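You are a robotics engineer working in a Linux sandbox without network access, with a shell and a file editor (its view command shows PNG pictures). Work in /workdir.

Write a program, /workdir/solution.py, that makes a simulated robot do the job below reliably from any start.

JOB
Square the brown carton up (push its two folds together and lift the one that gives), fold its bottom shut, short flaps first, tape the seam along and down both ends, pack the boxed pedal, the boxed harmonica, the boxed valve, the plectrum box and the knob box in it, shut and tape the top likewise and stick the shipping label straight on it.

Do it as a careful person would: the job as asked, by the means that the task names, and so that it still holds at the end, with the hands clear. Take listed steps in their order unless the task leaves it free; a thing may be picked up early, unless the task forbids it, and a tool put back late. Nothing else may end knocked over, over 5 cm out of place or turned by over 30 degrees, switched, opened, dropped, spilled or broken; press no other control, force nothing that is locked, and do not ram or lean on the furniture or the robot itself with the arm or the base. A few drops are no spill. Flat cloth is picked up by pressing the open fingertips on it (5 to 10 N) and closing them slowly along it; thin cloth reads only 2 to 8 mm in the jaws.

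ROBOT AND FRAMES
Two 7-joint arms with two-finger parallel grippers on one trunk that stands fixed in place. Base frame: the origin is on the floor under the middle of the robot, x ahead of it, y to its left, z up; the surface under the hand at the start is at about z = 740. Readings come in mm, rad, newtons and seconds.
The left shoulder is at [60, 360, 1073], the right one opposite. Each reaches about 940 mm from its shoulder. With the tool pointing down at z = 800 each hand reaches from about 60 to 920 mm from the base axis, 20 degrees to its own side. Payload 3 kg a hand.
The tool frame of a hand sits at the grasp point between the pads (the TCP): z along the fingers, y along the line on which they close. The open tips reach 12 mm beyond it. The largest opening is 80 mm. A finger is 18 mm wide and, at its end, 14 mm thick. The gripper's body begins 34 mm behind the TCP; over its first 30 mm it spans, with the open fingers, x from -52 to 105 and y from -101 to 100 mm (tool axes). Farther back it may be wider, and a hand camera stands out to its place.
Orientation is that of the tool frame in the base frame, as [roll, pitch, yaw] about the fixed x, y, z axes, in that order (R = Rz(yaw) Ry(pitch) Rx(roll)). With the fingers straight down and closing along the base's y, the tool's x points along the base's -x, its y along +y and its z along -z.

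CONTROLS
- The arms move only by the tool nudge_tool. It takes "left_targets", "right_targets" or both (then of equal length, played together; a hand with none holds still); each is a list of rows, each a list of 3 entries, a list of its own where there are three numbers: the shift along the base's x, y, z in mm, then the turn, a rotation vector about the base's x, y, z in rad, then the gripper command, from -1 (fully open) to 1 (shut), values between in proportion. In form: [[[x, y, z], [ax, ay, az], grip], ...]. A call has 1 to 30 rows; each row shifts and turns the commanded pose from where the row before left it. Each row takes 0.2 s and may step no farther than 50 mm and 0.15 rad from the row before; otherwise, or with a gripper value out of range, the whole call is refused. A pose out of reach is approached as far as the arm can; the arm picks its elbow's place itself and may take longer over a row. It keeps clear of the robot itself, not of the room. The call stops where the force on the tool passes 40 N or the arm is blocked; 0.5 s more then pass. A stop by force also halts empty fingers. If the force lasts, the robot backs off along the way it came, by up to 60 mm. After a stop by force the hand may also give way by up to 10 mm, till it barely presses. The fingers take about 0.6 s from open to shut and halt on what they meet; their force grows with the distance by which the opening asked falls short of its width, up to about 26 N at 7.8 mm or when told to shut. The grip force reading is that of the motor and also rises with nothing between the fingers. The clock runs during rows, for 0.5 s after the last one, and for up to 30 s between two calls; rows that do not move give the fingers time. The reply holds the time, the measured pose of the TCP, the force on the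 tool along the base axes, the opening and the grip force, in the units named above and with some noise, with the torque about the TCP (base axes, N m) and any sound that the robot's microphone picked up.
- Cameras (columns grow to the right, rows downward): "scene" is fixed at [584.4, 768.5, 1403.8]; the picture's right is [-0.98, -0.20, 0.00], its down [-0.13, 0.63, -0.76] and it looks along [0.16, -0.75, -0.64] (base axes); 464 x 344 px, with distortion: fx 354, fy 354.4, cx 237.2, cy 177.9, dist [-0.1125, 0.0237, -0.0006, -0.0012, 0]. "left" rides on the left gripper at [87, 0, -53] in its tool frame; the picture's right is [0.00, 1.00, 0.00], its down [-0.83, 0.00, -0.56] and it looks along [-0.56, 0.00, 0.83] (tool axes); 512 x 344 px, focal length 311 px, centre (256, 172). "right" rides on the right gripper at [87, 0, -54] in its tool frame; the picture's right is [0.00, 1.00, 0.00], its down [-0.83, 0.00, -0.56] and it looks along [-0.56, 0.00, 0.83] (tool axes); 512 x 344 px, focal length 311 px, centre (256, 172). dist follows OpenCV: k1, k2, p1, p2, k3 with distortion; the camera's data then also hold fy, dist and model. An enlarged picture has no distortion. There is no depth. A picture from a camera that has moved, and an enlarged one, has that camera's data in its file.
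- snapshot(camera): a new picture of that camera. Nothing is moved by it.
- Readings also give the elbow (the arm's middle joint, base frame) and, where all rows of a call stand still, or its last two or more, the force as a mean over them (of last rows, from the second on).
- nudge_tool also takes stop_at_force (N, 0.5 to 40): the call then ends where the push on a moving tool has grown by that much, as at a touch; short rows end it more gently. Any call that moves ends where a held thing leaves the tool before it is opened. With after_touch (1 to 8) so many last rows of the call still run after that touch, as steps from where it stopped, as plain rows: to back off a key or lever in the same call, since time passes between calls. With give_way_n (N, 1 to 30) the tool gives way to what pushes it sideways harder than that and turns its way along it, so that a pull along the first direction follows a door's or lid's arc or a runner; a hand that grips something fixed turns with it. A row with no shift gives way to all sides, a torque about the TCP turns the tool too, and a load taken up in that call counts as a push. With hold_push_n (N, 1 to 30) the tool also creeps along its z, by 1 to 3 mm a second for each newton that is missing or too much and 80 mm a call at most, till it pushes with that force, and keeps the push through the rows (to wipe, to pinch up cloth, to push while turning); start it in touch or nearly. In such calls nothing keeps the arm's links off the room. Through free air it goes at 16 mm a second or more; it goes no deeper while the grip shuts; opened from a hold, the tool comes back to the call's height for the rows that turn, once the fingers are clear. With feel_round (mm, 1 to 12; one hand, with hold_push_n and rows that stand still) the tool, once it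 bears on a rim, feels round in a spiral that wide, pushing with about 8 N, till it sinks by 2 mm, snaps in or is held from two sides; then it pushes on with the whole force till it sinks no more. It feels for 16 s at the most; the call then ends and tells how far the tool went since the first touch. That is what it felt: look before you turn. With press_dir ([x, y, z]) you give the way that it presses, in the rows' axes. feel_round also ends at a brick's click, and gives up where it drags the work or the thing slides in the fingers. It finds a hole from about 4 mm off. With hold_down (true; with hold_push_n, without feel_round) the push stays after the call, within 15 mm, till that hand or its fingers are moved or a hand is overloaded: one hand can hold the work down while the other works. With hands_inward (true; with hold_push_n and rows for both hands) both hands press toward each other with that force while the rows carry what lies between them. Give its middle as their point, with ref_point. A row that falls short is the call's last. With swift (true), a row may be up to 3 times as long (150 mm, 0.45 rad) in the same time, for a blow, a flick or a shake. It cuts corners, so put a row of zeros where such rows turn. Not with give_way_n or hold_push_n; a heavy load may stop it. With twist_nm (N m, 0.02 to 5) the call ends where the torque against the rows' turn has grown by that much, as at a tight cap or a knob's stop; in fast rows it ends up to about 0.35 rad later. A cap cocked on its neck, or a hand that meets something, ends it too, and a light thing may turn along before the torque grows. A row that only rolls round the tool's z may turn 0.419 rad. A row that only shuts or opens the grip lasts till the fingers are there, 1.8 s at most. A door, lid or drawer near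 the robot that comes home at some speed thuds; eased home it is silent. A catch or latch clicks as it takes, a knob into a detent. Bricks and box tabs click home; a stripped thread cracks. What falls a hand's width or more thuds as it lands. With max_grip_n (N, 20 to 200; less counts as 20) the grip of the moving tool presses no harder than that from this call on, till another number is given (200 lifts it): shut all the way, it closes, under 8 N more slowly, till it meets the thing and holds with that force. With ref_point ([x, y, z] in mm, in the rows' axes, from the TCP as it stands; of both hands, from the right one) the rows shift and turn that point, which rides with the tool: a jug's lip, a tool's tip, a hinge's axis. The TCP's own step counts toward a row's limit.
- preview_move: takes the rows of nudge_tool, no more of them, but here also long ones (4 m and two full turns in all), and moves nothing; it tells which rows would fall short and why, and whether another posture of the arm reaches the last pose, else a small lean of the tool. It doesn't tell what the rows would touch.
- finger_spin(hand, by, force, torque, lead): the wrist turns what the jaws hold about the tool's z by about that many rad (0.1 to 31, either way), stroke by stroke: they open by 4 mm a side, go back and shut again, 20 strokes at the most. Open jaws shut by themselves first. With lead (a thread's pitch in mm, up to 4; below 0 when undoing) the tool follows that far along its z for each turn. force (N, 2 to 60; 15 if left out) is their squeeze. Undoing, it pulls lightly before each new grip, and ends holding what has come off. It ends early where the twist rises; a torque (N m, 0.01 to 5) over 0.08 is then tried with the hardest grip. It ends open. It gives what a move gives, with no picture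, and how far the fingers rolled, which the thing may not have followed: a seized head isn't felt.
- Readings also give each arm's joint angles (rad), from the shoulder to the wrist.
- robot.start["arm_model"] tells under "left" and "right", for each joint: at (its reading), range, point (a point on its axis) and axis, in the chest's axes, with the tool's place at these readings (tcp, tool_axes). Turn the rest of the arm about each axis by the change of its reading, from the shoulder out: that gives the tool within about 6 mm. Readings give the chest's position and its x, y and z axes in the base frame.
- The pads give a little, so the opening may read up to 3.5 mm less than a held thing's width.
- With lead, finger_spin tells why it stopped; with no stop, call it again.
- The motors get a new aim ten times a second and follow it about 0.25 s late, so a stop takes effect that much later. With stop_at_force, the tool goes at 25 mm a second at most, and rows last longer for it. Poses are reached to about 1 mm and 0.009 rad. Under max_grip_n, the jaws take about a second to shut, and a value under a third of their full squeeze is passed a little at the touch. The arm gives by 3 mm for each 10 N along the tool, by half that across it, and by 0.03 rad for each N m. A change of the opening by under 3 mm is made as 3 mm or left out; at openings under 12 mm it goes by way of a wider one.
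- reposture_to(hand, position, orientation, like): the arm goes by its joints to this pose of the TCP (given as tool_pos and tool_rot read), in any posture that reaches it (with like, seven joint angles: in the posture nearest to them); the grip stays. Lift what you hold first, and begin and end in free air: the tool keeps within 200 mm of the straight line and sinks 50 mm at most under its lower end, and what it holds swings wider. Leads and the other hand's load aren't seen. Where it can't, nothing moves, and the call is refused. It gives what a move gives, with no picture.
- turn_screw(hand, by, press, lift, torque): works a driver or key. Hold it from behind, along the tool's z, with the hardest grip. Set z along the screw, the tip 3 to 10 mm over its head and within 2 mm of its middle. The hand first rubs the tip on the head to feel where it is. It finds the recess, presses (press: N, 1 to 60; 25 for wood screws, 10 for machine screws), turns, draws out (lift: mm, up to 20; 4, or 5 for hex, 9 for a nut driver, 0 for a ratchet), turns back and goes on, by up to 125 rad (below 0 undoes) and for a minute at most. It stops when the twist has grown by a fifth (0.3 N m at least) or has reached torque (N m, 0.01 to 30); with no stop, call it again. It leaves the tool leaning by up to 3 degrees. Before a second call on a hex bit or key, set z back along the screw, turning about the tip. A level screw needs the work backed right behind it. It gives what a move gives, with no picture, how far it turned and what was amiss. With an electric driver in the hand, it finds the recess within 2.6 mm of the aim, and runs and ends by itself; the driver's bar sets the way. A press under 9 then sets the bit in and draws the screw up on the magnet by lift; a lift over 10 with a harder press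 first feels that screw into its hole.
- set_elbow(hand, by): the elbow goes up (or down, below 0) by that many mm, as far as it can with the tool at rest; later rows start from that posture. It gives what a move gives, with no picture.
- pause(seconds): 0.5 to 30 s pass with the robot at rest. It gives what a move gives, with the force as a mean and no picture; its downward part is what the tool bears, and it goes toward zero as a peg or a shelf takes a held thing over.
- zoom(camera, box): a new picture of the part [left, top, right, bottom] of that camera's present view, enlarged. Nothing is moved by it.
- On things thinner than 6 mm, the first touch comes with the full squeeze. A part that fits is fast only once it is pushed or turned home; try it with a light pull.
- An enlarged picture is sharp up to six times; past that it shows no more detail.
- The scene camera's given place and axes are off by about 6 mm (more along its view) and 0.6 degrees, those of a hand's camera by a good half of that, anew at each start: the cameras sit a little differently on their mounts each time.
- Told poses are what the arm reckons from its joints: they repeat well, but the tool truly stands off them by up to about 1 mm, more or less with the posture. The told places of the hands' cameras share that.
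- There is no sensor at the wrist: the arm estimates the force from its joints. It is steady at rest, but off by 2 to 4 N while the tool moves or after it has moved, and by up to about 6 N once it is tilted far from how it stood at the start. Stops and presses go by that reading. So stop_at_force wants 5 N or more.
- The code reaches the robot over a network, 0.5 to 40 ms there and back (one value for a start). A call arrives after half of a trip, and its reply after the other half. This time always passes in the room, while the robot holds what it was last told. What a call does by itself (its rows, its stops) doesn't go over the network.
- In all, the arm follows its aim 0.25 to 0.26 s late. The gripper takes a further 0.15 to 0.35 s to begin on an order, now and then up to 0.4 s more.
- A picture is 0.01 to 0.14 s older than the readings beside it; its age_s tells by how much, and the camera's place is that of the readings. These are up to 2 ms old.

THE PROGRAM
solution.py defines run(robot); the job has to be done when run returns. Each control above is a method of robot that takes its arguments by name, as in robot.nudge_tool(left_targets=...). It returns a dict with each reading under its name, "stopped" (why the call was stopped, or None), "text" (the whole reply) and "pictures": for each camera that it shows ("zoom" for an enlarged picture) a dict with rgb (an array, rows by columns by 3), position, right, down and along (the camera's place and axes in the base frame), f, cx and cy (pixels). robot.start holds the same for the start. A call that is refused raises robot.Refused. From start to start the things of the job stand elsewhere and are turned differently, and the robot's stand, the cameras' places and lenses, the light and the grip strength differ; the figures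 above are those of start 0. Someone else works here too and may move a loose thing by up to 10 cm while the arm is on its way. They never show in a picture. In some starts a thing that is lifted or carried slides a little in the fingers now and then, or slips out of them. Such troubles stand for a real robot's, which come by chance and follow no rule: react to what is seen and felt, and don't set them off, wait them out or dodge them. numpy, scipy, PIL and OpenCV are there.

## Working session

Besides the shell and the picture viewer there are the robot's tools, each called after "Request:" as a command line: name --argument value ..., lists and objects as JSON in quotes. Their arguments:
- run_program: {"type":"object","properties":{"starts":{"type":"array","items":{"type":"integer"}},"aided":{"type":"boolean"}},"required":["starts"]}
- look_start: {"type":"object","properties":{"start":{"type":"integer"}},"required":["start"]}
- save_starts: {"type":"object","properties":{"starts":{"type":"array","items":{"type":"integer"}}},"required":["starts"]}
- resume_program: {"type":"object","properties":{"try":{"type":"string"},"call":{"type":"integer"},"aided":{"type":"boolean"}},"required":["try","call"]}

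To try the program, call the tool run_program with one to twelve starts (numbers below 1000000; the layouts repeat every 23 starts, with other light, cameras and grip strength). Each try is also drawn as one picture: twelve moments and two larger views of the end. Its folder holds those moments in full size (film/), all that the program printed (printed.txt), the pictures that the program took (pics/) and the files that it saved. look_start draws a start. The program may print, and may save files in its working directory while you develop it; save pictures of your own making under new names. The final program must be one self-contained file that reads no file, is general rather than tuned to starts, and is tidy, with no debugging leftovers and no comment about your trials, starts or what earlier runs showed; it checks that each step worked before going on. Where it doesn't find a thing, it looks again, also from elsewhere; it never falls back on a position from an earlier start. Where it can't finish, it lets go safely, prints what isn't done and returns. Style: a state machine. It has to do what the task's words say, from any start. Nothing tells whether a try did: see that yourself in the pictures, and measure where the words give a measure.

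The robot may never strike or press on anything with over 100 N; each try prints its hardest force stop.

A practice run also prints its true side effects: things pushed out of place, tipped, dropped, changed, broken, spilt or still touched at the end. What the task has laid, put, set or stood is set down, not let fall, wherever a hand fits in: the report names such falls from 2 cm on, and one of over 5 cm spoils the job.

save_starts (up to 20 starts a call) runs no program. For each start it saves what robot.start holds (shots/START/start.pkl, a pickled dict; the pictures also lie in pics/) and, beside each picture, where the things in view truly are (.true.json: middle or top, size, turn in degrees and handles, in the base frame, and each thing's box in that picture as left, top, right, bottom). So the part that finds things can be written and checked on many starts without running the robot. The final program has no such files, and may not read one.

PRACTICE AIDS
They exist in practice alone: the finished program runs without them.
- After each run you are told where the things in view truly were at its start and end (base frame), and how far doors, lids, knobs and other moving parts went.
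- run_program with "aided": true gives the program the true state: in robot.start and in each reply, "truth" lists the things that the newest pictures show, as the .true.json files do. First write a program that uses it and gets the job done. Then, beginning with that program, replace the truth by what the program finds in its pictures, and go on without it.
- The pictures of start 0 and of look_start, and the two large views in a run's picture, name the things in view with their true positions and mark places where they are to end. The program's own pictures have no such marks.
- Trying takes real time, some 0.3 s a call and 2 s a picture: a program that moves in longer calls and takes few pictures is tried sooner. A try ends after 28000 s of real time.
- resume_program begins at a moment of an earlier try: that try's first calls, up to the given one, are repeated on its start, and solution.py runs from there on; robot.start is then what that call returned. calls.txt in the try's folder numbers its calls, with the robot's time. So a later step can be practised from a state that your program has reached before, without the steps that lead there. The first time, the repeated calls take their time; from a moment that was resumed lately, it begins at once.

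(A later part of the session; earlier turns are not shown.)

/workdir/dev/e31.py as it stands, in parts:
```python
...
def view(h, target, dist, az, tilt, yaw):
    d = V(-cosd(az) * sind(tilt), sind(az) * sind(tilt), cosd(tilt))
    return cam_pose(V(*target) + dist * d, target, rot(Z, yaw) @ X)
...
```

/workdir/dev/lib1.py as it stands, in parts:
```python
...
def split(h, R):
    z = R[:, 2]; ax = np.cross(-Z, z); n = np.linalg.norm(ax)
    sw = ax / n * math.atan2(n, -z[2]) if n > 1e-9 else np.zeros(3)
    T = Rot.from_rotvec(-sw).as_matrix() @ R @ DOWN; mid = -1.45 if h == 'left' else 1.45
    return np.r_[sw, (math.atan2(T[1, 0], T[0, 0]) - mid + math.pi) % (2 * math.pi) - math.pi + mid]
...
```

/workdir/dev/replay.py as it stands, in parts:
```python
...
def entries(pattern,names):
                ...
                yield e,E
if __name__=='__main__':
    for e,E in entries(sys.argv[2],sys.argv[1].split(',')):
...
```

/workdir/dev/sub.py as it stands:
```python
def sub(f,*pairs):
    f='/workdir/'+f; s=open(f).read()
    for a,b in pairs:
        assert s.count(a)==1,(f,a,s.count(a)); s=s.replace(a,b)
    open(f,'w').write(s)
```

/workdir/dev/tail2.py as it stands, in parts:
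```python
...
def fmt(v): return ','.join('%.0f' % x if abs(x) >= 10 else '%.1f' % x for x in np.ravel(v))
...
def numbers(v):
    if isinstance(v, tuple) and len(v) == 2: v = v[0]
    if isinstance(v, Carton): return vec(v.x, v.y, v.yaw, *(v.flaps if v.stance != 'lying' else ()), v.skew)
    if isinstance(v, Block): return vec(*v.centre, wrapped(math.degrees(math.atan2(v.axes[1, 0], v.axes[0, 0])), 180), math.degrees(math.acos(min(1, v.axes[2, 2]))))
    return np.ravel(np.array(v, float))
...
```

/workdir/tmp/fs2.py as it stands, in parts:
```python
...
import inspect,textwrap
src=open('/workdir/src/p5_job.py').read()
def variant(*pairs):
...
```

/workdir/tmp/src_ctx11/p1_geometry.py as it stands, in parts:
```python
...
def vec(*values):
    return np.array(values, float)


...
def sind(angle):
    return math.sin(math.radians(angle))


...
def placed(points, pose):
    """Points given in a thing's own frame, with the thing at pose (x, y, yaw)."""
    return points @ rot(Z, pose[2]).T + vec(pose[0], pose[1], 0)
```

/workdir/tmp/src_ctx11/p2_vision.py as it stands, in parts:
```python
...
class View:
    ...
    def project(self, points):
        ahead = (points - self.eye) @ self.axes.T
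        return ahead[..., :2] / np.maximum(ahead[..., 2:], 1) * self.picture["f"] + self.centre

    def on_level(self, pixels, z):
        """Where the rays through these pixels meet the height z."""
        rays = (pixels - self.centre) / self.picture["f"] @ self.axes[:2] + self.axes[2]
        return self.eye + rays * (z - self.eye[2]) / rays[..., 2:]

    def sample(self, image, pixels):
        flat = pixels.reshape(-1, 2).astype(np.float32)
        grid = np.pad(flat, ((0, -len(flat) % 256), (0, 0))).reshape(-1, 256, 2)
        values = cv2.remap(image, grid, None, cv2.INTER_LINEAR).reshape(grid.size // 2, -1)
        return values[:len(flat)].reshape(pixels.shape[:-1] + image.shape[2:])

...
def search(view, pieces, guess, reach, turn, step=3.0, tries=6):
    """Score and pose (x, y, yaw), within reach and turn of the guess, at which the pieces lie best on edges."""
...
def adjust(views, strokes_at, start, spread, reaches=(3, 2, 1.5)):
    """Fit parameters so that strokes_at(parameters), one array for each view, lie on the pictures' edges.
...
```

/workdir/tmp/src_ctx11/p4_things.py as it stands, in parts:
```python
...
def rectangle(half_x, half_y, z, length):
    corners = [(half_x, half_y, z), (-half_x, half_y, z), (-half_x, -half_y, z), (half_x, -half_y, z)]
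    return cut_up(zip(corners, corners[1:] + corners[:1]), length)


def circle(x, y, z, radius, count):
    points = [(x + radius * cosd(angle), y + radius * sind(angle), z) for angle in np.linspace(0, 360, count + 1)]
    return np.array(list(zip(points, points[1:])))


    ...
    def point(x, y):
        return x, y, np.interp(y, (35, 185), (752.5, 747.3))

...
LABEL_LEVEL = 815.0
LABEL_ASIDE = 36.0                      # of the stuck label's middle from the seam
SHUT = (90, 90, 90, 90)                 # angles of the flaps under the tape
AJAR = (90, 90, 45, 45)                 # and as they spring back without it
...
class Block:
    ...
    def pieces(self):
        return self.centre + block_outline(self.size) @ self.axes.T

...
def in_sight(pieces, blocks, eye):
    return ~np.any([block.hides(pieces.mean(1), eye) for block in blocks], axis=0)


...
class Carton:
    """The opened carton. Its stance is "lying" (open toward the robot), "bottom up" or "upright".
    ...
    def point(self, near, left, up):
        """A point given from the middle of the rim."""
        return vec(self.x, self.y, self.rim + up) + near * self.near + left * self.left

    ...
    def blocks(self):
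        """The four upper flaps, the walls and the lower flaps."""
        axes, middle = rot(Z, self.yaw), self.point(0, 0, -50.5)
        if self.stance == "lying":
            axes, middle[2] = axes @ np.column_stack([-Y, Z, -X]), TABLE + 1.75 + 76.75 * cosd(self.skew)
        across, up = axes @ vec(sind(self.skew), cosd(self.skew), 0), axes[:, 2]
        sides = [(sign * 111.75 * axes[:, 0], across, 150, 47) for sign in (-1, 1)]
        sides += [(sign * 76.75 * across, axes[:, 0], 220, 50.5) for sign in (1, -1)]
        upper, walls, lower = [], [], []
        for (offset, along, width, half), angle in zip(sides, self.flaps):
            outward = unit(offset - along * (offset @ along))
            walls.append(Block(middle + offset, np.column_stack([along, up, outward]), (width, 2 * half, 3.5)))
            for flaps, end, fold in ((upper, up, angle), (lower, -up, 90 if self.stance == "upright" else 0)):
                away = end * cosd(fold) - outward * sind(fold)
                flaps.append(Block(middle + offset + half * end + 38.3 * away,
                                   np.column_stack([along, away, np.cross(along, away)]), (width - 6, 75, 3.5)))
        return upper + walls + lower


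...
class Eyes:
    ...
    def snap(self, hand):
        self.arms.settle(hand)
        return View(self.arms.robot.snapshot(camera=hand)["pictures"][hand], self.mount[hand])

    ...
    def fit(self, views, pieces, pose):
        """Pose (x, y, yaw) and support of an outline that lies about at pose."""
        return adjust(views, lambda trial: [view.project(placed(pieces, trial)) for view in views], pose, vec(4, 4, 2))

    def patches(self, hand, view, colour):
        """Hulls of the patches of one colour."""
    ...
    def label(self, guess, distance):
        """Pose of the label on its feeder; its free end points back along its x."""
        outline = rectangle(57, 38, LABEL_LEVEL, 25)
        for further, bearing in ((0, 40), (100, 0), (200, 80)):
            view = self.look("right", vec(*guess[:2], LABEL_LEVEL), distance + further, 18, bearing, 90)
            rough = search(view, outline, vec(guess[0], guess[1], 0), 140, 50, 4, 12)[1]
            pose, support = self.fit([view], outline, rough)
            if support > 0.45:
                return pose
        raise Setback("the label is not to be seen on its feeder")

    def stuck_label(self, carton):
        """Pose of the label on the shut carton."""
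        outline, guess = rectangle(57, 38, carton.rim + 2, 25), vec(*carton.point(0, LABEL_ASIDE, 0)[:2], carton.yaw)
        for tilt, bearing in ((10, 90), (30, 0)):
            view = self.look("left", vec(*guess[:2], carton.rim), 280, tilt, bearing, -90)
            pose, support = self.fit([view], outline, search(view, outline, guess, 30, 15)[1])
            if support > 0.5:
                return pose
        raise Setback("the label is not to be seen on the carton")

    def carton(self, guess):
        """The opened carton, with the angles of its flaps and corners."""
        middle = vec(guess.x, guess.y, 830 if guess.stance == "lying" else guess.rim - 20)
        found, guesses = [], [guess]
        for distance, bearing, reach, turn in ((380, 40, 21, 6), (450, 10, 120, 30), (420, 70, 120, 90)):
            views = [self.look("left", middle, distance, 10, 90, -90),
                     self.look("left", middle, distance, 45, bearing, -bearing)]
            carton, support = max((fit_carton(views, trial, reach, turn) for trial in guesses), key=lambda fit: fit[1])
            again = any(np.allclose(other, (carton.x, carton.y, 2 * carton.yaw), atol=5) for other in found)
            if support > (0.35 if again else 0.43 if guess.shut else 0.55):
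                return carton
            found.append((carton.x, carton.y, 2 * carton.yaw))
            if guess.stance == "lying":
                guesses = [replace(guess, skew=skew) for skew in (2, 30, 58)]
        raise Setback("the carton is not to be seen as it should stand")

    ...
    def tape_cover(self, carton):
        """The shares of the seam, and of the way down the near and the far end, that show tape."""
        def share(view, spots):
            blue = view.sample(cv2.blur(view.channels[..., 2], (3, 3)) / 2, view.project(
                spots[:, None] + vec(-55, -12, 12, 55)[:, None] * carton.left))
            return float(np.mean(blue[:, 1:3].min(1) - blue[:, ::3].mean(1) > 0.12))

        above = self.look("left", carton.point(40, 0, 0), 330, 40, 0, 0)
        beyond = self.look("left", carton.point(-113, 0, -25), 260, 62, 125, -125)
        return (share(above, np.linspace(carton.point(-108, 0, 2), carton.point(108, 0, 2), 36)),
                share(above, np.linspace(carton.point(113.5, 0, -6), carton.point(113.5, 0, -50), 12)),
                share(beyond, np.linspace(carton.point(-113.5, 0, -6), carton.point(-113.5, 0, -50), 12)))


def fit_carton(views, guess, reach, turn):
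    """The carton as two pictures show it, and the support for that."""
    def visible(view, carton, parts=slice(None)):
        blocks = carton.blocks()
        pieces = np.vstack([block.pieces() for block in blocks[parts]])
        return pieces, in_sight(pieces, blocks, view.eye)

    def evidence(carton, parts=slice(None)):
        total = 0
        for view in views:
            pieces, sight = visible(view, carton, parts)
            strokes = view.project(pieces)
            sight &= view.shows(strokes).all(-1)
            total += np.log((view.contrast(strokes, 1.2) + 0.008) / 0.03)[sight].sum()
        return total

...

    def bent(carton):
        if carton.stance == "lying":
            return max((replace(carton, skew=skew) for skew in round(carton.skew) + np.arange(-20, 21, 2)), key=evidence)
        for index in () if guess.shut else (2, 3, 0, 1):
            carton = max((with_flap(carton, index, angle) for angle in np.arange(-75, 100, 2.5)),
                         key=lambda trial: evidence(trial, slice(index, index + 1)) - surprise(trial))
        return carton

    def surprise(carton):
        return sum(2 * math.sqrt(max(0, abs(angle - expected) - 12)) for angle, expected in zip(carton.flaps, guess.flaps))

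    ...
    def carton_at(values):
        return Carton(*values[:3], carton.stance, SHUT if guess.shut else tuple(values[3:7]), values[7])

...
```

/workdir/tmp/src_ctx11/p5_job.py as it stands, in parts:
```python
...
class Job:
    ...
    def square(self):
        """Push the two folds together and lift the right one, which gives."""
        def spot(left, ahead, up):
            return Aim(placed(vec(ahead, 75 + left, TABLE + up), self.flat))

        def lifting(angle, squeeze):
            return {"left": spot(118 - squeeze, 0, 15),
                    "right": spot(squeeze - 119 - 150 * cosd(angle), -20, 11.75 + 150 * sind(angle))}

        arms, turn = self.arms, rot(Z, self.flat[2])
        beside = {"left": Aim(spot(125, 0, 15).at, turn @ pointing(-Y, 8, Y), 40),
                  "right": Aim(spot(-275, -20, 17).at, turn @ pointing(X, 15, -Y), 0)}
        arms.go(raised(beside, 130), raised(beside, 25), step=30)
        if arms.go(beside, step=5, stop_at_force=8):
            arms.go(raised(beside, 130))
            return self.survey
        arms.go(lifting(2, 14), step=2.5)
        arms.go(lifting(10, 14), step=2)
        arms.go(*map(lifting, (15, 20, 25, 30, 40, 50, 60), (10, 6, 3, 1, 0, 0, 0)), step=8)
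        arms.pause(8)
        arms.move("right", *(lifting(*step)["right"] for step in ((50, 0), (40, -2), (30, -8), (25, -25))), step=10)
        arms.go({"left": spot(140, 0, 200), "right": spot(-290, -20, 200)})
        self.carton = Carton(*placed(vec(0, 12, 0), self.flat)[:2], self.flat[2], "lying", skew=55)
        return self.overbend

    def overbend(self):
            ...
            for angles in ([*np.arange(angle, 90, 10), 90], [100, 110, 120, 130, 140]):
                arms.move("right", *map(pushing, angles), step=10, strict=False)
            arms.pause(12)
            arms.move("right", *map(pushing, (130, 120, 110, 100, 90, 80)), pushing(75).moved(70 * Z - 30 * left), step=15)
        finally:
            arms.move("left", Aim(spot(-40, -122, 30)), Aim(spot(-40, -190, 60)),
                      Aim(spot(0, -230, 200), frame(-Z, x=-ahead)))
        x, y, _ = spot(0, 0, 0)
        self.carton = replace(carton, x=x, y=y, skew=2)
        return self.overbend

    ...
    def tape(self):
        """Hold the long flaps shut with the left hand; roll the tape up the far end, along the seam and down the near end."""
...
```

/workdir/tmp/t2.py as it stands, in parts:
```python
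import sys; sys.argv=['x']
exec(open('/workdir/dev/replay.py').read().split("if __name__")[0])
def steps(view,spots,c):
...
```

```bash
cd /workdir && python3 - <<'E'
exec(open('dev/sub.py').read())
sub('src/p4_things.py',
('''        def share(view, spots):
            blue = view.sample(cv2.blur(view.channels[..., 2], (3, 3)) / 2, view.project(
                spots[:, None] + vec(-55, -12, 12, 55)[:, None] * carton.left))
            return float(np.mean(blue[:, 1:3].min(1) - blue[:, ::3].mean(1) > 0.12))
''','''        def share(view, spots):
            """The tape is yellower than the card; that step is looked for along its left edge."""
            across = view.project(spots[:, None] + np.arange(54, -12, -2)[:, None] * carton.left)
            tint = view.sample(cv2.blur(view.channels[..., 2], (3, 3)) / 2, across)
            steps = max((tint[:, k + 9:k + 17].mean(1) - tint[:, k:k + 8].mean(1) for k in range(16)), key=np.median)
            return float(np.mean(np.abs(steps) > 0.05))
'''),
('''np.linspace(carton.point(113.5, 0, -6), carton.point(113.5, 0, -50), 12)),
                share(beyond, np.linspace(carton.point(-113.5, 0, -6), carton.point(-113.5, 0, -50), 12)))''',
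'''np.linspace(carton.point(113.5, 0, -12), carton.point(113.5, 0, -44), 9)),
                share(beyond, np.linspace(carton.point(-113.5, 0, -12), carton.point(-113.5, 0, -44), 9)))'''),
('''"""The four upper flaps, the walls and the lower flaps."""''','''"""The four upper flaps, the walls, the lower flaps and, on a shut carton, the tape."""'''),
('''        return upper + walls + lower
''','''        tape = [Block(self.point(0, 0, -29), axes, (228, 48, 63))] if self.shut else []
        return upper + walls + lower + tape
'''))
E
cat > tmp/t3.py <<'E'
import sys; sys.argv=['x']
exec(open('/workdir/dev/replay.py').read().split("if __name__")[0])
for e,E in entries('068*',['stuck_label']):
    c=e['args'][0]; v=E.snap('left')
    outline, guess = rectangle(57, 38, c.rim + 2, 25), vec(*c.point(0, LABEL_ASIDE, 0)[:2], c.yaw)
    r=search(v, outline, guess, 30, 15); p,s=E.fit([v],outline,r[1])
    spots=v.on_level(max(E.patches('left',v,'pale'),key=cv2.contourArea)[:,0],c.rim+2)[:,:2].astype(np.float32)
    print(e['run'],e['call'],fmt(r[1]),fmt(p),'%.2f'%s,'true',fmt(e['truth']), np.round(np.r_[cv2.minAreaRect(spots)[0],cv2.minAreaRect(spots)[1],cv2.minAreaRect(spots)[2]],1))
E
python3 tmp/t3.py
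```

```text
068_start11 704 658,84,1.1 659,84,1.5 0.69 true 659,82,1.0 [506.4 134.6 184.7 161.4  89.2]
068_start11 712 658,84,1.1 659,83,1.2 0.81 true 659,82,1.0 [504.8 133.7 185.9 163.1  89.4]
068_start17 697 664,17,-6.6 663,18,-6.8 1.00 true 662,16,-7.0 [503.9   1.2 337.5 136.   82.1]
068_start17 705 664,17,-6.6 663,18,-6.9 1.00 true 662,16,-7.0 [505.3  -0.1 336.  136.5  81.8]
068_start2 700 680,11,-4.6 680,10,-4.9 1.00 true 679,10,-5.0 [503.1  -5.6 320.3 120.6  86.2]
068_start2 708 680,11,-4.6 680,11,-4.8 0.94 true 679,10,-5.0 [502.   38.7 221.9 106.6  89.7]
068_start20 738 685,5.2,-4.9 685,5.0,-5.3 0.62 true 685,5.0,-5.0 [507.1  63.6 172.1 107.4  82.1]
068_start20 746 685,5.2,-4.9 685,5.0,-4.9 0.75 true 685,5.0,-5.0 [503.5  64.5 102.7 162.5   0.3]
068_start22 712 671,17,-7.7 671,17,-7.8 0.94 true 672,16,-8.0 [508.2  57.3  92.  124.   40.3]
068_start22 720 671,17,-7.7 671,17,-7.8 1.00 true 672,16,-8.0 [ 551.9 -109.9  267.6   88.6    0. ]
068_start3 726 668,15,-4.7 667,16,-5.0 0.50 true 667,15,-5.0 [499.6  79.4 105.5 158.8   0.2]
068_start3 733 668,15,-4.7 668,16,-4.9 0.56 true 667,15,-5.0 [498.5  79.1 158.6 107.8  90. ]
068_start3 741 668,15,-5.2 668,16,-5.2 0.50 true 668,15,-5.0 [499.7  78.  105.3 157.3   0.2]
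068_start3 748 668,15,-5.2 667,16,-5.1 0.50 true 668,15,-5.0 [500.9  78.6 101.1 155.6   0. ]
068_start3 756 668,14,-5.2 667,15,-5.2 0.50 true 668,15,-5.0 [499.1  80.3 157.3 105.1  90. ]
068_start3 767 668,15,-5.2 668,16,-5.2 0.50 true 668,15,-5.0 [498.4  78.3 160.7 106.9  89.8]
068_start5 690 668,17,-7.3 667,17,-7.8 0.50 true 667,17,-7.0 [497.9  83.5 163.3 112.6  89.8]
068_start5 697 666,17,-7.3 667,17,-7.6 0.56 true 667,17,-7.0 [498.1  82.1 167.9 111.5  89.9]
068_start5 705 668,17,-7.3 668,17,-7.2 0.56 true 667,17,-7.0 [498.5  81.9 165.3 110.8  89.7]
```

```bash
cd /workdir && python3 - <<'E'
exec(open('dev/sub.py').read())
sub('src/p4_things.py',
('''        outline = rectangle(57, 38, LABEL_LEVEL, 25)
        for further''','''        for further'''),
('''            rough = search(view, outline, vec(guess[0], guess[1], 0), 140, 50, 4, 12)[1]
            pose, support = self.fit([view], outline, rough)
            if support > 0.45:''','''            pose, support = fit_label(view, LABEL_LEVEL, vec(guess[0], guess[1], 0), 140, 50)
            if support > 0.55:'''),
('''        outline, guess = rectangle(57, 38, carton.rim + 2, 25), vec(*carton.point(0, LABEL_ASIDE, 0)[:2], carton.yaw)
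''','''        guess = vec(*carton.point(0, LABEL_ASIDE, 0)[:2], carton.yaw)
'''),
('''            pose, support = self.fit([view], outline, search(view, outline, guess, 30, 15)[1])
            if support > 0.5:''','''            pose, support = fit_label(view, carton.rim + 2, guess, 48, 25)
            if support > 0.55:'''),
('''def fit_carton(views, guess, reach, turn):''','''def fit_label(view, level, guess, reach, turn):
    """Pose of the label and the support for it. Being bright, it may look a little larger than it is."""
    def strokes(values):
        return [view.project(placed(rectangle(57, 38, level, 25) * (1 + vec(1 / 57, 1 / 38, 0) * values[3]), values))]

    rough = search(view, rectangle(57, 38, level, 25), guess, reach, turn, 4, 12)[1]
    values, support = adjust([view], strokes, np.r_[rough, 0], vec(4, 4, 2, 1))
    return values[:3], support


def fit_carton(views, guess, reach, turn):'''),
('''        found, guesses = [], [guess]
''','''        found, guesses = [], [guess]
        if min(guess.flaps[2:]) > 30:       # the long flaps are folded, and the tape may or may not hold them
            guesses.append(replace(guess, flaps=AJAR if guess.shut else SHUT))
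'''))
E
cat > tmp/t3.py <<'E'
import sys; A=sys.argv; sys.argv=['x']
exec(open('/workdir/dev/replay.py').read().split("if __name__")[0])
_f=fit_label
def fit_label(*a):
    r=_f(*a); print('%.2f'%r[1],end=' '); return r
for e,E in list(entries('062*',['stuck_label','label']))+list(entries('068*',['stuck_label','label'])):
    try: p=getattr(E,e['name'])(*e['args']); print(e['name'][0],e['run'][2:],e['call'],'err',fmt(p-e['truth']) if e['truth'] is not None else '',end=' | ')
    except Exception as x: print(e['run'],e['call'],'FAIL',repr(x))
E
cat > tmp/t4.py <<'E'
import sys; A=sys.argv; sys.argv=['x']
exec(open('/workdir/dev/replay.py').read().split("if __name__")[0])
for pat in A[1:]:
  seen=Counter()
  for e,E in entries(pat,['carton']):
    g=e['args'][0]
    if min(g.flaps[2:])<30 or e['truth'] is None: continue
    t=e['truth']; k=(e['run'],t.stance,min(t.flaps[2:])>80); seen[k]+=1
    if seen[k]>1: continue
    V=[E.snap('left'),E.snap('left')]; out=[]
    for fl in (SHUT,AJAR):
        c,s=fit_carton(V,replace(g,flaps=fl),21,6); out.append('%.2f (%s)'%(s,fmt((numbers(c)-numbers(t))[:3])))
    print(e['run'][2:],e['call'],t.stance[0],'shut' if k[2] else 'ajar',*out,flush=True)
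E
python3 tmp/t3.py > tmp/o3.txt 2>&1 & python3 tmp/t4.py '068*' > tmp/o4.txt 2>&1; wait; cat tmp/o3.txt; echo; cat tmp/o4.txt
```

```text
1.00 l 2_start0 32 err 0.7,-0.5,-0.1 | 1.00 l 2_start1 35 err 0.3,0.4,0.3 | 1.00 l 2_start10 32 err 1.6,0.8,0.4 | 1.00 l 2_start12 32 err -1.4,0.6,0.3 | 1.00 l 2_start13 32 err -2.0,1.3,-0.2 | 1.00 l 2_start13 708 err -2.1,1.0,-0.3 | 1.00 s 2_start13 724 err -0.5,1.0,-0.3 | 1.00 s 2_start13 732 err -0.4,0.8,-0.4 | 1.00 l 2_start14 32 err 0.6,0.0,-0.0 | 1.00 l 2_start14 643 err 0.6,-0.2,0.1 | 1.00 s 2_start14 658 err -0.4,-0.2,-0.0 | 1.00 s 2_start14 666 err -1.0,-0.5,-0.0 | 1.00 l 2_start16 38 err 1.1,-0.1,-0.2 | 1.00 l 2_start19 32 err 0.7,-0.4,0.6 | 1.00 l 2_start19 599 err 0.8,-0.5,0.5 | 1.00 s 2_start19 614 err 0.1,-1.2,0.1 | 1.00 s 2_start19 622 err 0.3,-1.2,0.2 | 1.00 l 2_start21 32 err -0.5,-1.9,0.1 | 1.00 l 2_start4 35 err 0.6,0.7,0.5 | 1.00 l 2_start4 724 err 0.8,0.8,0.5 | 1.00 s 2_start4 739 err -0.6,-0.4,-0.3 | 1.00 s 2_start4 747 err -0.1,-0.3,-0.4 | 1.00 l 2_start6 32 err 0.8,-0.5,-0.0 | 1.00 l 2_start6 631 err 1.1,-0.9,-0.1 | 1.00 s 2_start6 646 err -1.6,-1.5,0.5 | 1.00 s 2_start6 654 err -1.6,-1.5,0.5 | 1.00 l 2_start7 32 err 0.1,-0.4,-0.2 | 1.00 l 8_start11 32 err 0.4,-0.7,0.2 | 1.00 l 8_start11 689 err 0.6,-0.8,0.1 | 1.00 s 8_start11 704 err -0.2,1.3,0.2 | 1.00 s 8_start11 712 err 0.0,1.1,0.2 | 1.00 l 8_start15 32 err 0.3,0.9,-0.1 | 1.00 l 8_start16 38 err 0.9,-0.4,-0.4 | 1.00 l 8_start17 32 err -0.1,0.0,-0.1 | 1.00 l 8_start17 681 err -0.1,-0.1,-0.1 | 1.00 s 8_start17 697 err 1.5,1.7,0.2 | 1.00 s 8_start17 705 err 1.4,1.7,0.2 | 1.00 l 8_start18 32 err -0.3,0.8,0.0 | 1.00 l 8_start2 32 err -0.8,-0.2,-0.4 | 1.00 l 8_start2 684 err -1.1,-0.3,-0.4 | 1.00 s 8_start2 700 err 0.7,0.3,0.2 | 1.00 s 8_start2 708 err 0.7,0.3,0.2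 | 1.00 l 8_start20 32 err 0.6,0.9,0.4 | 1.00 l 8_start20 722 err 0.7,1.2,0.4 | 1.00 s 8_start20 738 err 0.3,-0.2,0.1 | 1.00 s 8_start20 746 err 0.2,-0.2,0.1 | 1.00 l 8_start22 32 err 1.3,-1.0,-0.6 | 1.00 l 8_start22 696 err 1.4,-1.2,-0.6 | 1.00 s 8_start22 712 err -0.8,0.4,0.2 | 1.00 s 8_start22 720 err -0.6,0.7,0.1 | 1.00 l 8_start3 32 err 0.3,0.3,0.0 | 1.00 l 8_start3 711 err -0.0,0.4,0.1 | 1.00 s 8_start3 726 err 0.8,-0.4,0.1 | 1.00 s 8_start3 733 err 0.6,-0.3,0.1 | 1.00 s 8_start3 741 err 0.0,-0.4,0.0 | 1.00 s 8_start3 748 err -0.1,-0.5,0.0 | 1.00 s 8_start3 756 err -0.2,-0.9,0.0 | 1.00 s 8_start3 767 err 0.1,-0.5,0.0 | 1.00 l 8_start5 32 err 0.9,0.8,-0.6 | 1.00 l 8_start5 675 err 1.0,0.7,-0.7 | 1.00 s 8_start5 690 err 0.5,-0.8,-0.1 | 1.00 s 8_start5 697 err 0.1,-0.8,-0.1 | 1.00 s 8_start5 705 err 0.7,-0.8,-0.2 | 1.00 l 8_start8 32 err 1.5,0.7,-0.7 | 1.00 l 8_start9 32 err -0.2,2.3,-0.1 | 
8_start11 183 b ajar 0.46 (-4.1,2.8,-0.1) 0.66 (-3.4,3.0,0.0)
8_start11 272 b shut 0.80 (-2.4,2.3,-0.4) 0.55 (-2.9,2.1,-0.3)
8_start11 555 u ajar 0.35 (-1.1,0.9,1.0) 0.75 (2.5,1.6,0.5)
8_start11 659 u shut 0.65 (2.7,2.1,-0.1) 0.49 (-0.1,1.7,0.5)
8_start15 188 b ajar 0.53 (-3.6,0.6,0.2) 0.65 (-3.9,0.4,0.4)
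8_start15 276 b shut 0.73 (-3.1,-0.2,-0.1) 0.50 (-3.7,-0.3,-0.3)
8_start15 558 u ajar 0.46 (-1.0,-0.4,0.2) 0.74 (1.5,-0.5,0.3)
8_start15 642 u shut 0.65 (1.9,-0.3,-0.2) 0.49 (-0.0,-0.5,0.0)
8_start16 173 b ajar 0.51 (-5.8,-0.8,0.0) 0.66 (-4.4,0.3,-0.4)
8_start16 261 b shut 0.68 (-4.2,-0.5,-0.2) 0.55 (-4.2,-1.3,-0.5)
8_start17 198 b ajar 0.47 (-6.5,0.7,-0.7) 0.65 (-2.5,0.6,-0.7)
8_start17 285 b shut 0.72 (-2.1,1.4,-0.0) 0.59 (-3.4,0.4,0.2)
8_start17 569 u ajar 0.56 (0.7,0.9,-0.2) 0.68 (1.3,1.7,-0.2)
8_start17 656 u shut 0.69 (2.7,1.2,-0.8) 0.58 (-0.1,1.0,-0.6)
8_start18 169 b ajar 0.47 (-7.0,-0.3,0.0) 0.68 (-4.1,-0.3,-0.1)
8_start18 258 b shut 0.77 (-4.2,0.5,0.4) 0.57 (-5.1,0.3,0.1)
8_start18 568 u ajar 0.44 (-4.8,-0.3,0.6) 0.71 (0.6,-0.6,0.1)
8_start18 659 u shut 0.62 (0.3,-0.4,0.3) 0.52 (-2.3,-0.4,0.5)
8_start2 198 b ajar 0.48 (-6.7,2.0,-0.0) 0.62 (-1.9,1.6,-0.1)
8_start2 284 b shut 0.72 (-1.9,0.9,0.3) 0.50 (-2.0,0.3,0.2)
8_start2 569 u ajar 0.46 (-4.8,1.2,0.3) 0.69 (2.5,0.5,0.6)
8_start2 659 u shut 0.72 (3.4,0.2,0.1) 0.61 (1.0,0.3,0.2)
8_start20 176 b ajar 0.60 (-0.6,0.1,-0.2) 0.69 (-0.6,0.3,-0.2)
8_start20 261 b shut 0.69 (-2.0,0.4,0.2) 0.51 (-2.4,-0.1,0.1)
8_start20 604 u ajar 0.37 (-0.5,0.2,-0.5) 0.72 (2.8,0.0,-0.3)
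8_start20 691 u shut 0.61 (1.9,0.1,-0.1) 0.45 (-0.5,-0.1,-0.2)
8_start22 199 b ajar 0.59 (-3.0,1.0,-0.4) 0.74 (-2.4,1.2,-0.6)
8_start22 288 b shut 0.73 (-3.2,0.8,-0.6) 0.56 (-3.1,0.3,-0.7)
8_start22 585 u ajar 0.31 (-2.5,1.0,0.2) 0.73 (1.4,0.7,-0.0)
8_start22 671 u shut 0.71 (1.6,-0.0,0.0) 0.47 (2.1,-0.1,-0.2)
8_start3 210 b ajar 0.41 (-3.0,-0.3,0.1) 0.55 (-3.2,-0.5,0.2)
8_start3 303 b shut 0.61 (-1.3,-1.4,-0.4) 0.48 (-1.3,-1.3,-0.3)
8_start3 597 u ajar 0.41 (0.1,-0.9,-0.0) 0.63 (3.1,-1.0,-0.4)
8_start3 686 u shut 0.64 (2.3,-0.8,0.3) 0.46 (-0.3,-0.4,0.5)
8_start5 182 b ajar 0.40 (-5.0,-0.4,-0.3) 0.55 (-3.3,-0.3,-0.5)
8_start5 277 b shut 0.60 (-2.7,0.4,0.3) 0.36 (-5.4,0.6,0.3)
8_start5 562 u ajar 0.44 (-4.1,0.1,-0.4) 0.69 (3.2,-0.7,-0.4)
8_start5 650 u shut 0.63 (1.7,-0.4,0.3) 0.45 (-0.9,-0.2,0.2)
8_start8 170 b ajar 0.52 (-2.7,-1.1,-0.1) 0.62 (-2.2,-1.0,-0.1)
8_start8 256 b shut 0.62 (-2.2,-1.0,-0.3) 0.43 (-2.7,-1.5,-0.4)
8_start8 554 u ajar 0.38 (-3.3,-1.0,-0.1) 0.68 (1.6,-1.4,0.1)
8_start8 642 u shut 0.65 (1.5,-1.3,-0.0) 0.41 (0.8,-1.6,-0.3)
8_start9 181 b ajar 0.53 (-0.6,0.1,-0.3) 0.71 (-2.4,0.3,-0.4)
```

```bash
cd /workdir && cat > dev/showc.py <<'E'
"""showc.py run call ... : carton fit (green) and truth (red) -> tmp/m.png"""
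import sys; A=sys.argv; sys.argv=['x']
exec(open('/workdir/dev/replay.py').read().split("if __name__")[0])
rows=[]
for run,call in zip(A[1::2],A[2::2]):
  for e,E in entries(run,['carton']):
    if e['call']!=int(call): continue
    V=[E.snap('left'),E.snap('left')]; c,s=fit_carton(V,e['args'][0],21,6); print(e['args'][0],'\n',c,s,'\n',e['truth']); row=[]
    for v in V:
        im=cv2.resize(v.picture['rgb'][...,::-1].copy(),None,fx=1.3,fy=1.3,interpolation=cv2.INTER_CUBIC)
        for k,col in((c,(0,255,0)),(e['truth'],(0,0,255))):
            B=k.blocks(); P=np.vstack([b.pieces() for b in B]); P=P[in_sight(P,B,v.eye)]
            for p in v.project(P): cv2.circle(im,tuple(((p.mean(0)+.5)*1.3).astype(int)),1,col,-1)
        row.append(im)
    rows.append(np.hstack(row))
cv2.imwrite('/workdir/tmp/m.png',np.vstack(rows))
E
python3 dev/showc.py 068_start2 76 068_start2 110; sed -n 8,24p runs/068_start2/log.txt
```

```text
Carton(x=np.float64(663.897734066124), y=np.float64(10.849342755926713), yaw=np.float64(0.32135945248042974), stance='lying', flaps=(np.float64(-0.07105931409714267), np.float64(5.972143399490179), np.float64(1.3376241780902658), np.float64(4.631998335641564)), skew=2) 
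 Carton(x=np.float64(669.5334679878854), y=np.float64(26.967138213477813), yaw=np.float64(2.1711572564533195), stance='lying', flaps=(np.float64(-0.08023579469227449), np.float64(8.807476170826435), np.float64(0.8814058212742543), np.float64(-24.055173086987978)), skew=np.float64(2.172077539010214)) 0.5098039215686274 
 Carton(x=np.float64(667.8971768571208), y=np.float64(20.94446956283208), yaw=2.0, stance='lying', flaps=(np.float64(-0.07105931409714267), np.float64(5.972143399490179), np.float64(1.3376241780902658), np.float64(4.631998335641564)), skew=-2.200000000000003)
Carton(x=np.float64(671.8764177680918), y=np.float64(31.88624991271649), yaw=np.float64(2.139456381510232), stance='lying', flaps=(np.float64(0.8724540057336361), np.float64(4.703516942492762), np.float64(1.7502871704079146), np.float64(9.803922442948682)), skew=np.float64(5.748690650755245)) 
 Carton(x=np.float64(670.0500764480453), y=np.float64(32.64417187191515), yaw=np.float64(2.1571340806417933), stance='lying', flaps=(np.float64(0.1576586725667436), np.float64(8.376685021721112), np.float64(2.030728877557071), np.float64(8.322934228802916)), skew=np.float64(7.207184362417446)) 0.5824175824175825 
 Carton(x=np.float64(667.8971768571208), y=np.float64(20.94446956283208), yaw=2.0, stance='lying', flaps=(np.float64(0.8724540057336361), np.float64(4.703516942492762), np.float64(1.7502871704079146), np.float64(9.803922442948682)), skew=-2.200000000000003)
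[33] 57s align
     see flat  688,-57,-4.4  #36 x1
[42] 80s align
     see flat  667,-63,0.4  #45 x1
[45] 85s square
[53] 115s overbend
     see carton  664,-58,0.3,63 err -1.7,3.0,0.3,-2.0  #57 x2
[71] 166s overbend
     see carton  672,32,2.1,5.7 err 4.0,11,0.1,7.9 BAD #76 x4
[85] 187s tidy_gun
     see gun  720,-319,3.0  #90 x1
[103] 235s tidy_gun
     see gun  701,-324,2.3  #106 x1
[106] 239s stand
     see carton  670,33,2.2,7.2 err 2.2,12,0.2,9.4 BAD #110 x2
[122] 280s turn
     see carton  656,-60,-89,-1.6,1.4,-0.2,0.9,0.4  #126 x4
```

View /workdir/tmp/m.png

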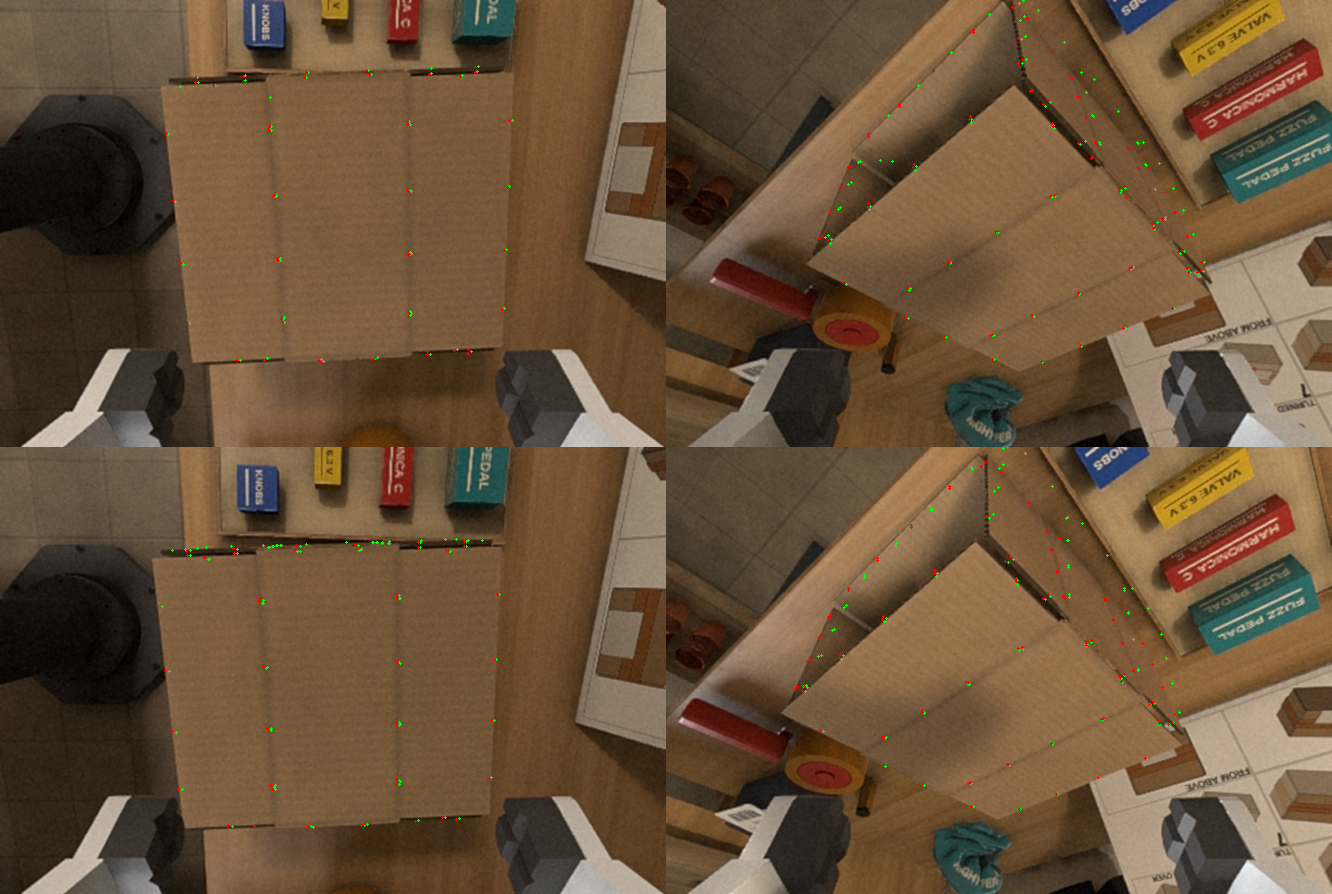

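```bash
cd /workdir && python3 - <<'E'
exec(open('dev/sub.py').read())
sub('src/p4_things.py',
('''            return max((replace(carton, skew=skew) for skew in round(carton.skew) + np.arange(-20, 21, 2)), key=evidence)
        for index in () if guess.shut else (2, 3, 0, 1):''','''            return max((sheared(carton, round(carton.skew) + change, face)
                        for change in range(-20, 21, 2) for face in (0, 76.75)), key=evidence)
        for index in () if guess.shut else (2, 3, 0, 1):'''),
('''    def bent(carton):''','''    def sheared(carton, skew, face):
        """The lying carton with another skew; what lies face over its middle stays in place."""
        x, y, _ = carton.point(0, face * (sind(skew) - sind(carton.skew)), 0)
        return replace(carton, x=x, y=y, skew=skew)

    def bent(carton):'''),
('''        return Carton(*values[:3], carton.stance, SHUT if guess.shut else tuple(values[3:7]), values[7])''',
'''        flaps = guess.flaps if guess.shut or guess.stance == "lying" else tuple(values[3:7])
        return Carton(*values[:3], carton.stance, flaps, values[7])'''))
E
cat > tmp/t4.py <<'E'
import sys; A=sys.argv; sys.argv=['x']
exec(open('/workdir/dev/replay.py').read().split("if __name__")[0])
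for pat in A[1:]:
  for e,E in entries(pat,['carton']):
    g=e['args'][0]
    if g.stance!='lying' or e['truth'] is None: continue
    t=e['truth']; V=[E.snap('left'),E.snap('left')]
    c,s=fit_carton(V,replace(g,flaps=(0,0,0,0)),21,6)
    print(e['run'][2:],e['call'],'%.0f'%t.skew,'%.2f (%s)'%(s,fmt((numbers(c)-numbers(t)))),end=' | ',flush=True)
E
python3 tmp/t4.py '062*' > tmp/o3.txt 2>&1 & python3 tmp/t4.py '068*' > tmp/o4.txt 2>&1; wait; cat tmp/o3.txt; echo; cat tmp/o4.txt
```

```text
2_start0 57 66 0.53 (1.7,3.1,-0.3,-1.4) | 2_start0 74 -2 0.58 (0.9,-0.8,-0.1,-0.7) | 2_start0 106 -2 0.57 (0.9,0.4,-0.0,-0.2) | 2_start1 61 66 0.55 (-0.2,1.3,-0.4,-1.3) | 2_start1 88 2 0.32 (149,84,59,10) | 2_start1 119 2 0.29 (149,84,59,10) | 2_start1 150 2 0.31 (148,87,58,13) | 2_start10 57 65 0.59 (-3.8,1.6,-0.4,-1.0) | 2_start10 75 -2 0.44 (1.7,18,-0.1,14) | 2_start10 93 -2 0.34 (0.6,14,-0.1,11) | 2_start12 57 66 0.51 (2.3,0.5,-0.1,-0.8) | 2_start12 74 -2 0.71 (1.0,-0.3,-0.1,-0.2) | 2_start12 106 -2 0.61 (1.5,-0.2,-0.1,-0.3) | 2_start13 57 66 0.59 (1.8,0.2,-0.1,-0.3) | 2_start13 74 -2 0.60 (-0.4,0.5,0.3,-0.1) | 2_start13 114 -2 0.63 (-0.4,0.4,0.3,-0.1) | 2_start14 58 66 0.62 (-3.2,2.1,0.7,-1.4) | 2_start14 75 -2 0.62 (-3.1,0.4,0.6,-0.0) | 2_start14 87 -2 0.64 (-0.6,0.4,0.5,-0.1) | 2_start16 63 66 0.66 (-1.0,0.8,-0.1,-1.3) | 2_start16 80 -2 0.69 (-0.8,-0.5,-0.3,-0.0) | 2_start16 92 -2 0.73 (-0.5,-0.5,-0.3,-0.0) | 2_start19 57 66 0.67 (-2.4,0.4,-0.0,-1.1) | 2_start19 74 -2 0.49 (1.5,-14,-0.1,-10.0) | 2_start19 92 -2 0.67 (0.4,-1.6,-0.3,-0.3) | 2_start21 57 66 0.62 (3.8,0.6,-0.2,-0.1) | 2_start21 74 -2 0.33 (1.3,14,-0.6,10) | 2_start21 92 -2 0.47 (2.4,11,-0.0,7.9) | 2_start4 61 65 0.54 (-0.1,0.7,-0.7,-0.9) | 2_start4 78 -2 0.63 (0.2,-0.6,-0.5,-0.2) | 2_start4 118 -2 0.53 (-3.6,13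,-0.4,11) | 2_start6 49 66 0.65 (-0.5,-0.1,0.1,-0.9) | 2_start6 66 -2 0.44 (-4.0,14,0.7,12) | 2_start6 84 -2 0.63 (-0.2,-1.5,0.8,-0.4) | 2_start7 58 66 0.56 (-4.7,2.8,-0.3,-2.4) | 2_start7 75 -2 0.48 (0.1,15,-0.3,12) | 2_start7 93 -2 0.61 (-0.7,-0.5,-0.6,0.1) | 
8_start11 58 66 0.58 (-3.5,4.9,-0.6,-2.2) | 8_start11 77 -2 0.41 (-0.2,18,-0.0,12) | 8_start11 89 -2 0.57 (0.0,1.6,-0.2,-0.2) | 8_start15 58 66 0.57 (-4.1,2.6,-0.4,-2.2) | 8_start15 76 -2 0.48 (-3.1,17,0.6,14) | 8_start15 94 -2 0.39 (0.3,19,-2.1,12) | 8_start16 55 66 0.63 (0.5,-0.2,0.2,-0.5) | 8_start16 73 -2 0.63 (-4.1,-0.2,-0.4,0.3) | 8_start16 85 -2 0.46 (-3.7,7.9,-0.7,6.3) | 8_start17 57 65 0.62 (-3.1,2.2,0.2,-2.2) | 8_start17 75 -2 0.67 (1.3,0.6,-0.9,-0.7) | 8_start17 109 -2 0.64 (0.6,0.2,-0.9,-1.1) | 8_start18 57 66 0.55 (0.3,0.7,0.3,-0.6) | 8_start18 75 -2 0.52 (-4.3,16,-0.0,14) | 8_start18 87 -2 0.51 (-3.6,15,0.3,11) | 8_start2 57 65 0.61 (-1.5,3.2,0.4,-2.0) | 8_start2 76 -2 0.40 (-2.5,17,-0.4,12) | 8_start2 110 -2 0.51 (-1.8,12,0.2,9.4) | 8_start20 57 66 0.61 (-3.1,3.0,-0.0,-1.9) | 8_start20 76 -2 0.46 (1.3,15,-0.0,12) | 8_start20 88 -2 0.43 (1.1,15,0.1,12) | 8_start22 58 66 0.50 (0.7,2.9,0.0,-1.6) | 8_start22 76 -2 0.64 (-0.2,0.3,-0.0,-0.1) | 8_start22 110 -2 0.52 (-3.8,13,0.3,10) | 8_start3 58 66 0.56 (1.6,-0.5,0.3,-0.5) | 8_start3 77 -2 0.47 (-3.7,17,0.9,14) | 8_start3 121 -2 0.56 (0.5,-0.6,0.3,-0.1) | 8_start5 58 66 0.55 (-3.1,3.1,-0.1,-2.9) | 8_start5 76 -2 0.55 (-2.6,12,-0.7,10) | 8_start5 94 -2 0.46 (-2.7,13,-0.4,10) | 8_start8 58 66 0.60 (2.0,0.3,0.3,-0.8) | 8_start8 76 -2 0.58 (1.1,15,-0.4,14) | 8_start8 88 -2 0.50 (1.1,12,-0.0,11) | 8_start9 58 66 0.56 (-2.5,2.2,-0.1,-2.5) | 8_start9 76 -2 0.51 (1.6,17,-0.5,14) | 8_start9 94 -2 0.44 (1.8,11,0.6,9.8) | 
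```

```bash
cd /workdir && python3 - <<'E'
exec(open('dev/sub.py').read())
sub('src/p4_things.py',
('''    def evidence(carton, parts=slice(None)):
        total = 0
        for view in views:''','''    def evidence(carton, parts=slice(None)):
        total = 0
        for view in views[carton.stance == "lying":]:       # from above, a lying carton shows little of its walls'''))
E
python3 tmp/t4.py '062*' > tmp/o3.txt 2>&1 & python3 tmp/t4.py '068*' > tmp/o4.txt 2>&1; wait; cat tmp/o3.txt tmp/o4.txt | tr '|' '\n' | awk '{split($5,a,/[,()]/); if ($4<0.55 || a[5]>3 || a[5]<-3) print}' | tr '\n' '|'; cat tmp/o3.txt tmp/o4.txt | tr '|' '\n' | wc -l
```

```text
2_start0 57 66 0.53 (1.6,3.4,-0.4,-1.5) | 2_start1 88 2 0.20 (149,69,58,-24) | 2_start1 119 2 0.19 (148,69,58,-23) | 2_start1 150 2 0.24 (151,98,56,0.1) | 2_start10 93 -2 0.44 (1.8,-19,0.0,-14) | 2_start12 57 66 0.52 (2.3,-0.0,-0.2,-0.6) | 2_start14 75 -2 0.50 (1.6,-15,0.4,-12) | 2_start21 74 -2 0.47 (-1.0,0.0,-0.4,-0.2) | 2_start21 92 -2 0.50 (-2.0,1.6,0.3,-0.0) | 2_start4 61 65 0.54 (-0.1,0.7,-0.7,-0.9) | 2_start7 75 -2 0.44 (0.8,-14,-0.6,-10) | 8_start15 94 -2 0.50 (0.8,-0.6,0.6,-0.0) | 8_start20 57 66 0.51 (-2.9,2.2,0.1,-5.9) | 8_start20 76 -2 0.48 (2.3,-16,-0.1,-12) | 8_start22 58 66 0.50 (0.7,2.9,0.0,-1.6) | 8_start5 58 66 0.55 (-3.2,2.9,-0.1,-3.9) | 8_start9 76 -2 0.47 (3.3,-16,-0.6,-12) | |73
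```

```bash
cd /workdir && python3 - <<'E'
exec(open('dev/sub.py').read())
sub('src/p4_things.py',
('''            return max((sheared(carton, round(carton.skew) + change, face)
                        for change in range(-20, 21, 2) for face in (0, 76.75)), key=evidence)''',
'''            return max((sheared(carton, round(carton.skew) + change, face)
                        for change in range(-20, 21, 2) for face in (0, 76.75)),
                       key=lambda trial: evidence(trial) - surprise(trial))'''),
('''        return sum(2 * math.sqrt(max(0, abs(angle - expected) - 12)) for angle, expected in zip(carton.flaps, guess.flaps))''',
'''        changes = np.r_[np.subtract(carton.flaps, guess.flaps), 4 * (carton.skew - guess.skew)]
        return 2 * np.sqrt(np.maximum(np.abs(changes) - 12, 0)).sum()'''),
('''(0.35 if again else 0.43 if guess.shut else 0.55)''','''(0.38 if again else 0.55)'''),
('''for skew in (2, 30, 58)]''','''for skew in (0, 30, 62)]'''))
sub('src/p5_job.py',('"lying", skew=55)','"lying", skew=64)'),('x=x, y=y, skew=2)','x=x, y=y, skew=-2)'),
('''placed(vec(0, 12, 0), self.flat)''','''placed(vec(0, 5, 0), self.flat)'''))
E
sed -i 's/replace(g,flaps=(0,0,0,0))/replace(g,flaps=(0,0,0,0),skew=64 if g.skew>40 else -2)/' tmp/t4.py
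python3 tmp/t4.py '062*' > tmp/o3.txt 2>&1 & python3 tmp/t4.py '068*' > tmp/o4.txt 2>&1; wait; cat tmp/o3.txt tmp/o4.txt | tr '|' '\n' | awk '{split($5,a,/[,()]/); if ($4<0.55 || a[5]>3 || a[5]<-3) print}' | tr '\n' '|'; echo; grep -h -A1 "overbend" runs/068*/log.txt | grep "see carton" | head -8;  grep -h -B1 "square" runs/068*/log.txt | grep "see flat" | head -4
```

```text
2_start0 57 66 0.54 (2.1,2.3,-0.2,-1.0) | 2_start0 74 -2 0.54 (1.0,0.7,-0.3,0.2) | 2_start1 88 2 0.24 (149,96,59,-2.5) | 2_start1 119 2 0.22 (149,94,59,-6.4) | 2_start1 150 2 0.22 (151,96,56,-1.8) | 2_start10 93 -2 0.53 (0.1,-0.2,-0.2,0.1) | 2_start12 57 66 0.52 (2.4,0.0,-0.1,-0.8) | 2_start14 75 -2 0.51 (1.5,-15,0.4,-12) | 2_start19 57 66 0.54 (1.0,0.2,-0.3,-0.9) | 2_start21 74 -2 0.43 (-1.5,4.3,0.3,2.4) | 2_start21 92 -2 0.50 (-0.3,0.4,-0.6,-0.1) | 2_start7 58 66 0.53 (0.8,2.2,-0.2,-1.5) | 8_start18 57 66 0.51 (0.2,0.0,0.2,-0.1) | 8_start22 58 66 0.53 (1.1,2.0,0.3,-1.3) | 8_start5 94 -2 0.52 (1.3,0.1,-0.5,0.1) | 8_start9 76 -2 0.54 (-0.8,-0.0,-0.5,-0.2) | |
     see carton  718,32,0.3,65 err 2.0,3.9,-0.7,-0.7  #58 x2
     see carton  713,116,2.6,-0.6 err -3.4,4.2,-0.4,1.6  #77 x2
     see carton  660,-17,-0.5,65 err -4.7,2.4,-0.5,-1.4  #58 x2
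     see carton  669,69,1.4,1.8 err 1.8,5.0,0.4,4.0  #76 x4
     see carton  658,-116,-4.8,66  #55 x2
     see carton  662,-29,-3.4,2.7 err -4.4,5.6,-0.4,4.9  #73 x2
     see carton  663,-50,0.0,63 err -3.0,2.0,0.0,-2.4  #57 x2
     see carton  669,37,2.3,3.6 err 2.2,6.6,-0.7,5.7 BAD #75 x4
     see flat  715,27,0.5  #46 x1
     see flat  665,-20,-0.1  #46 x1
     see flat  657,-118,-5.0  #42 x1
     see flat  666,-54,0.3  #45 x1
```

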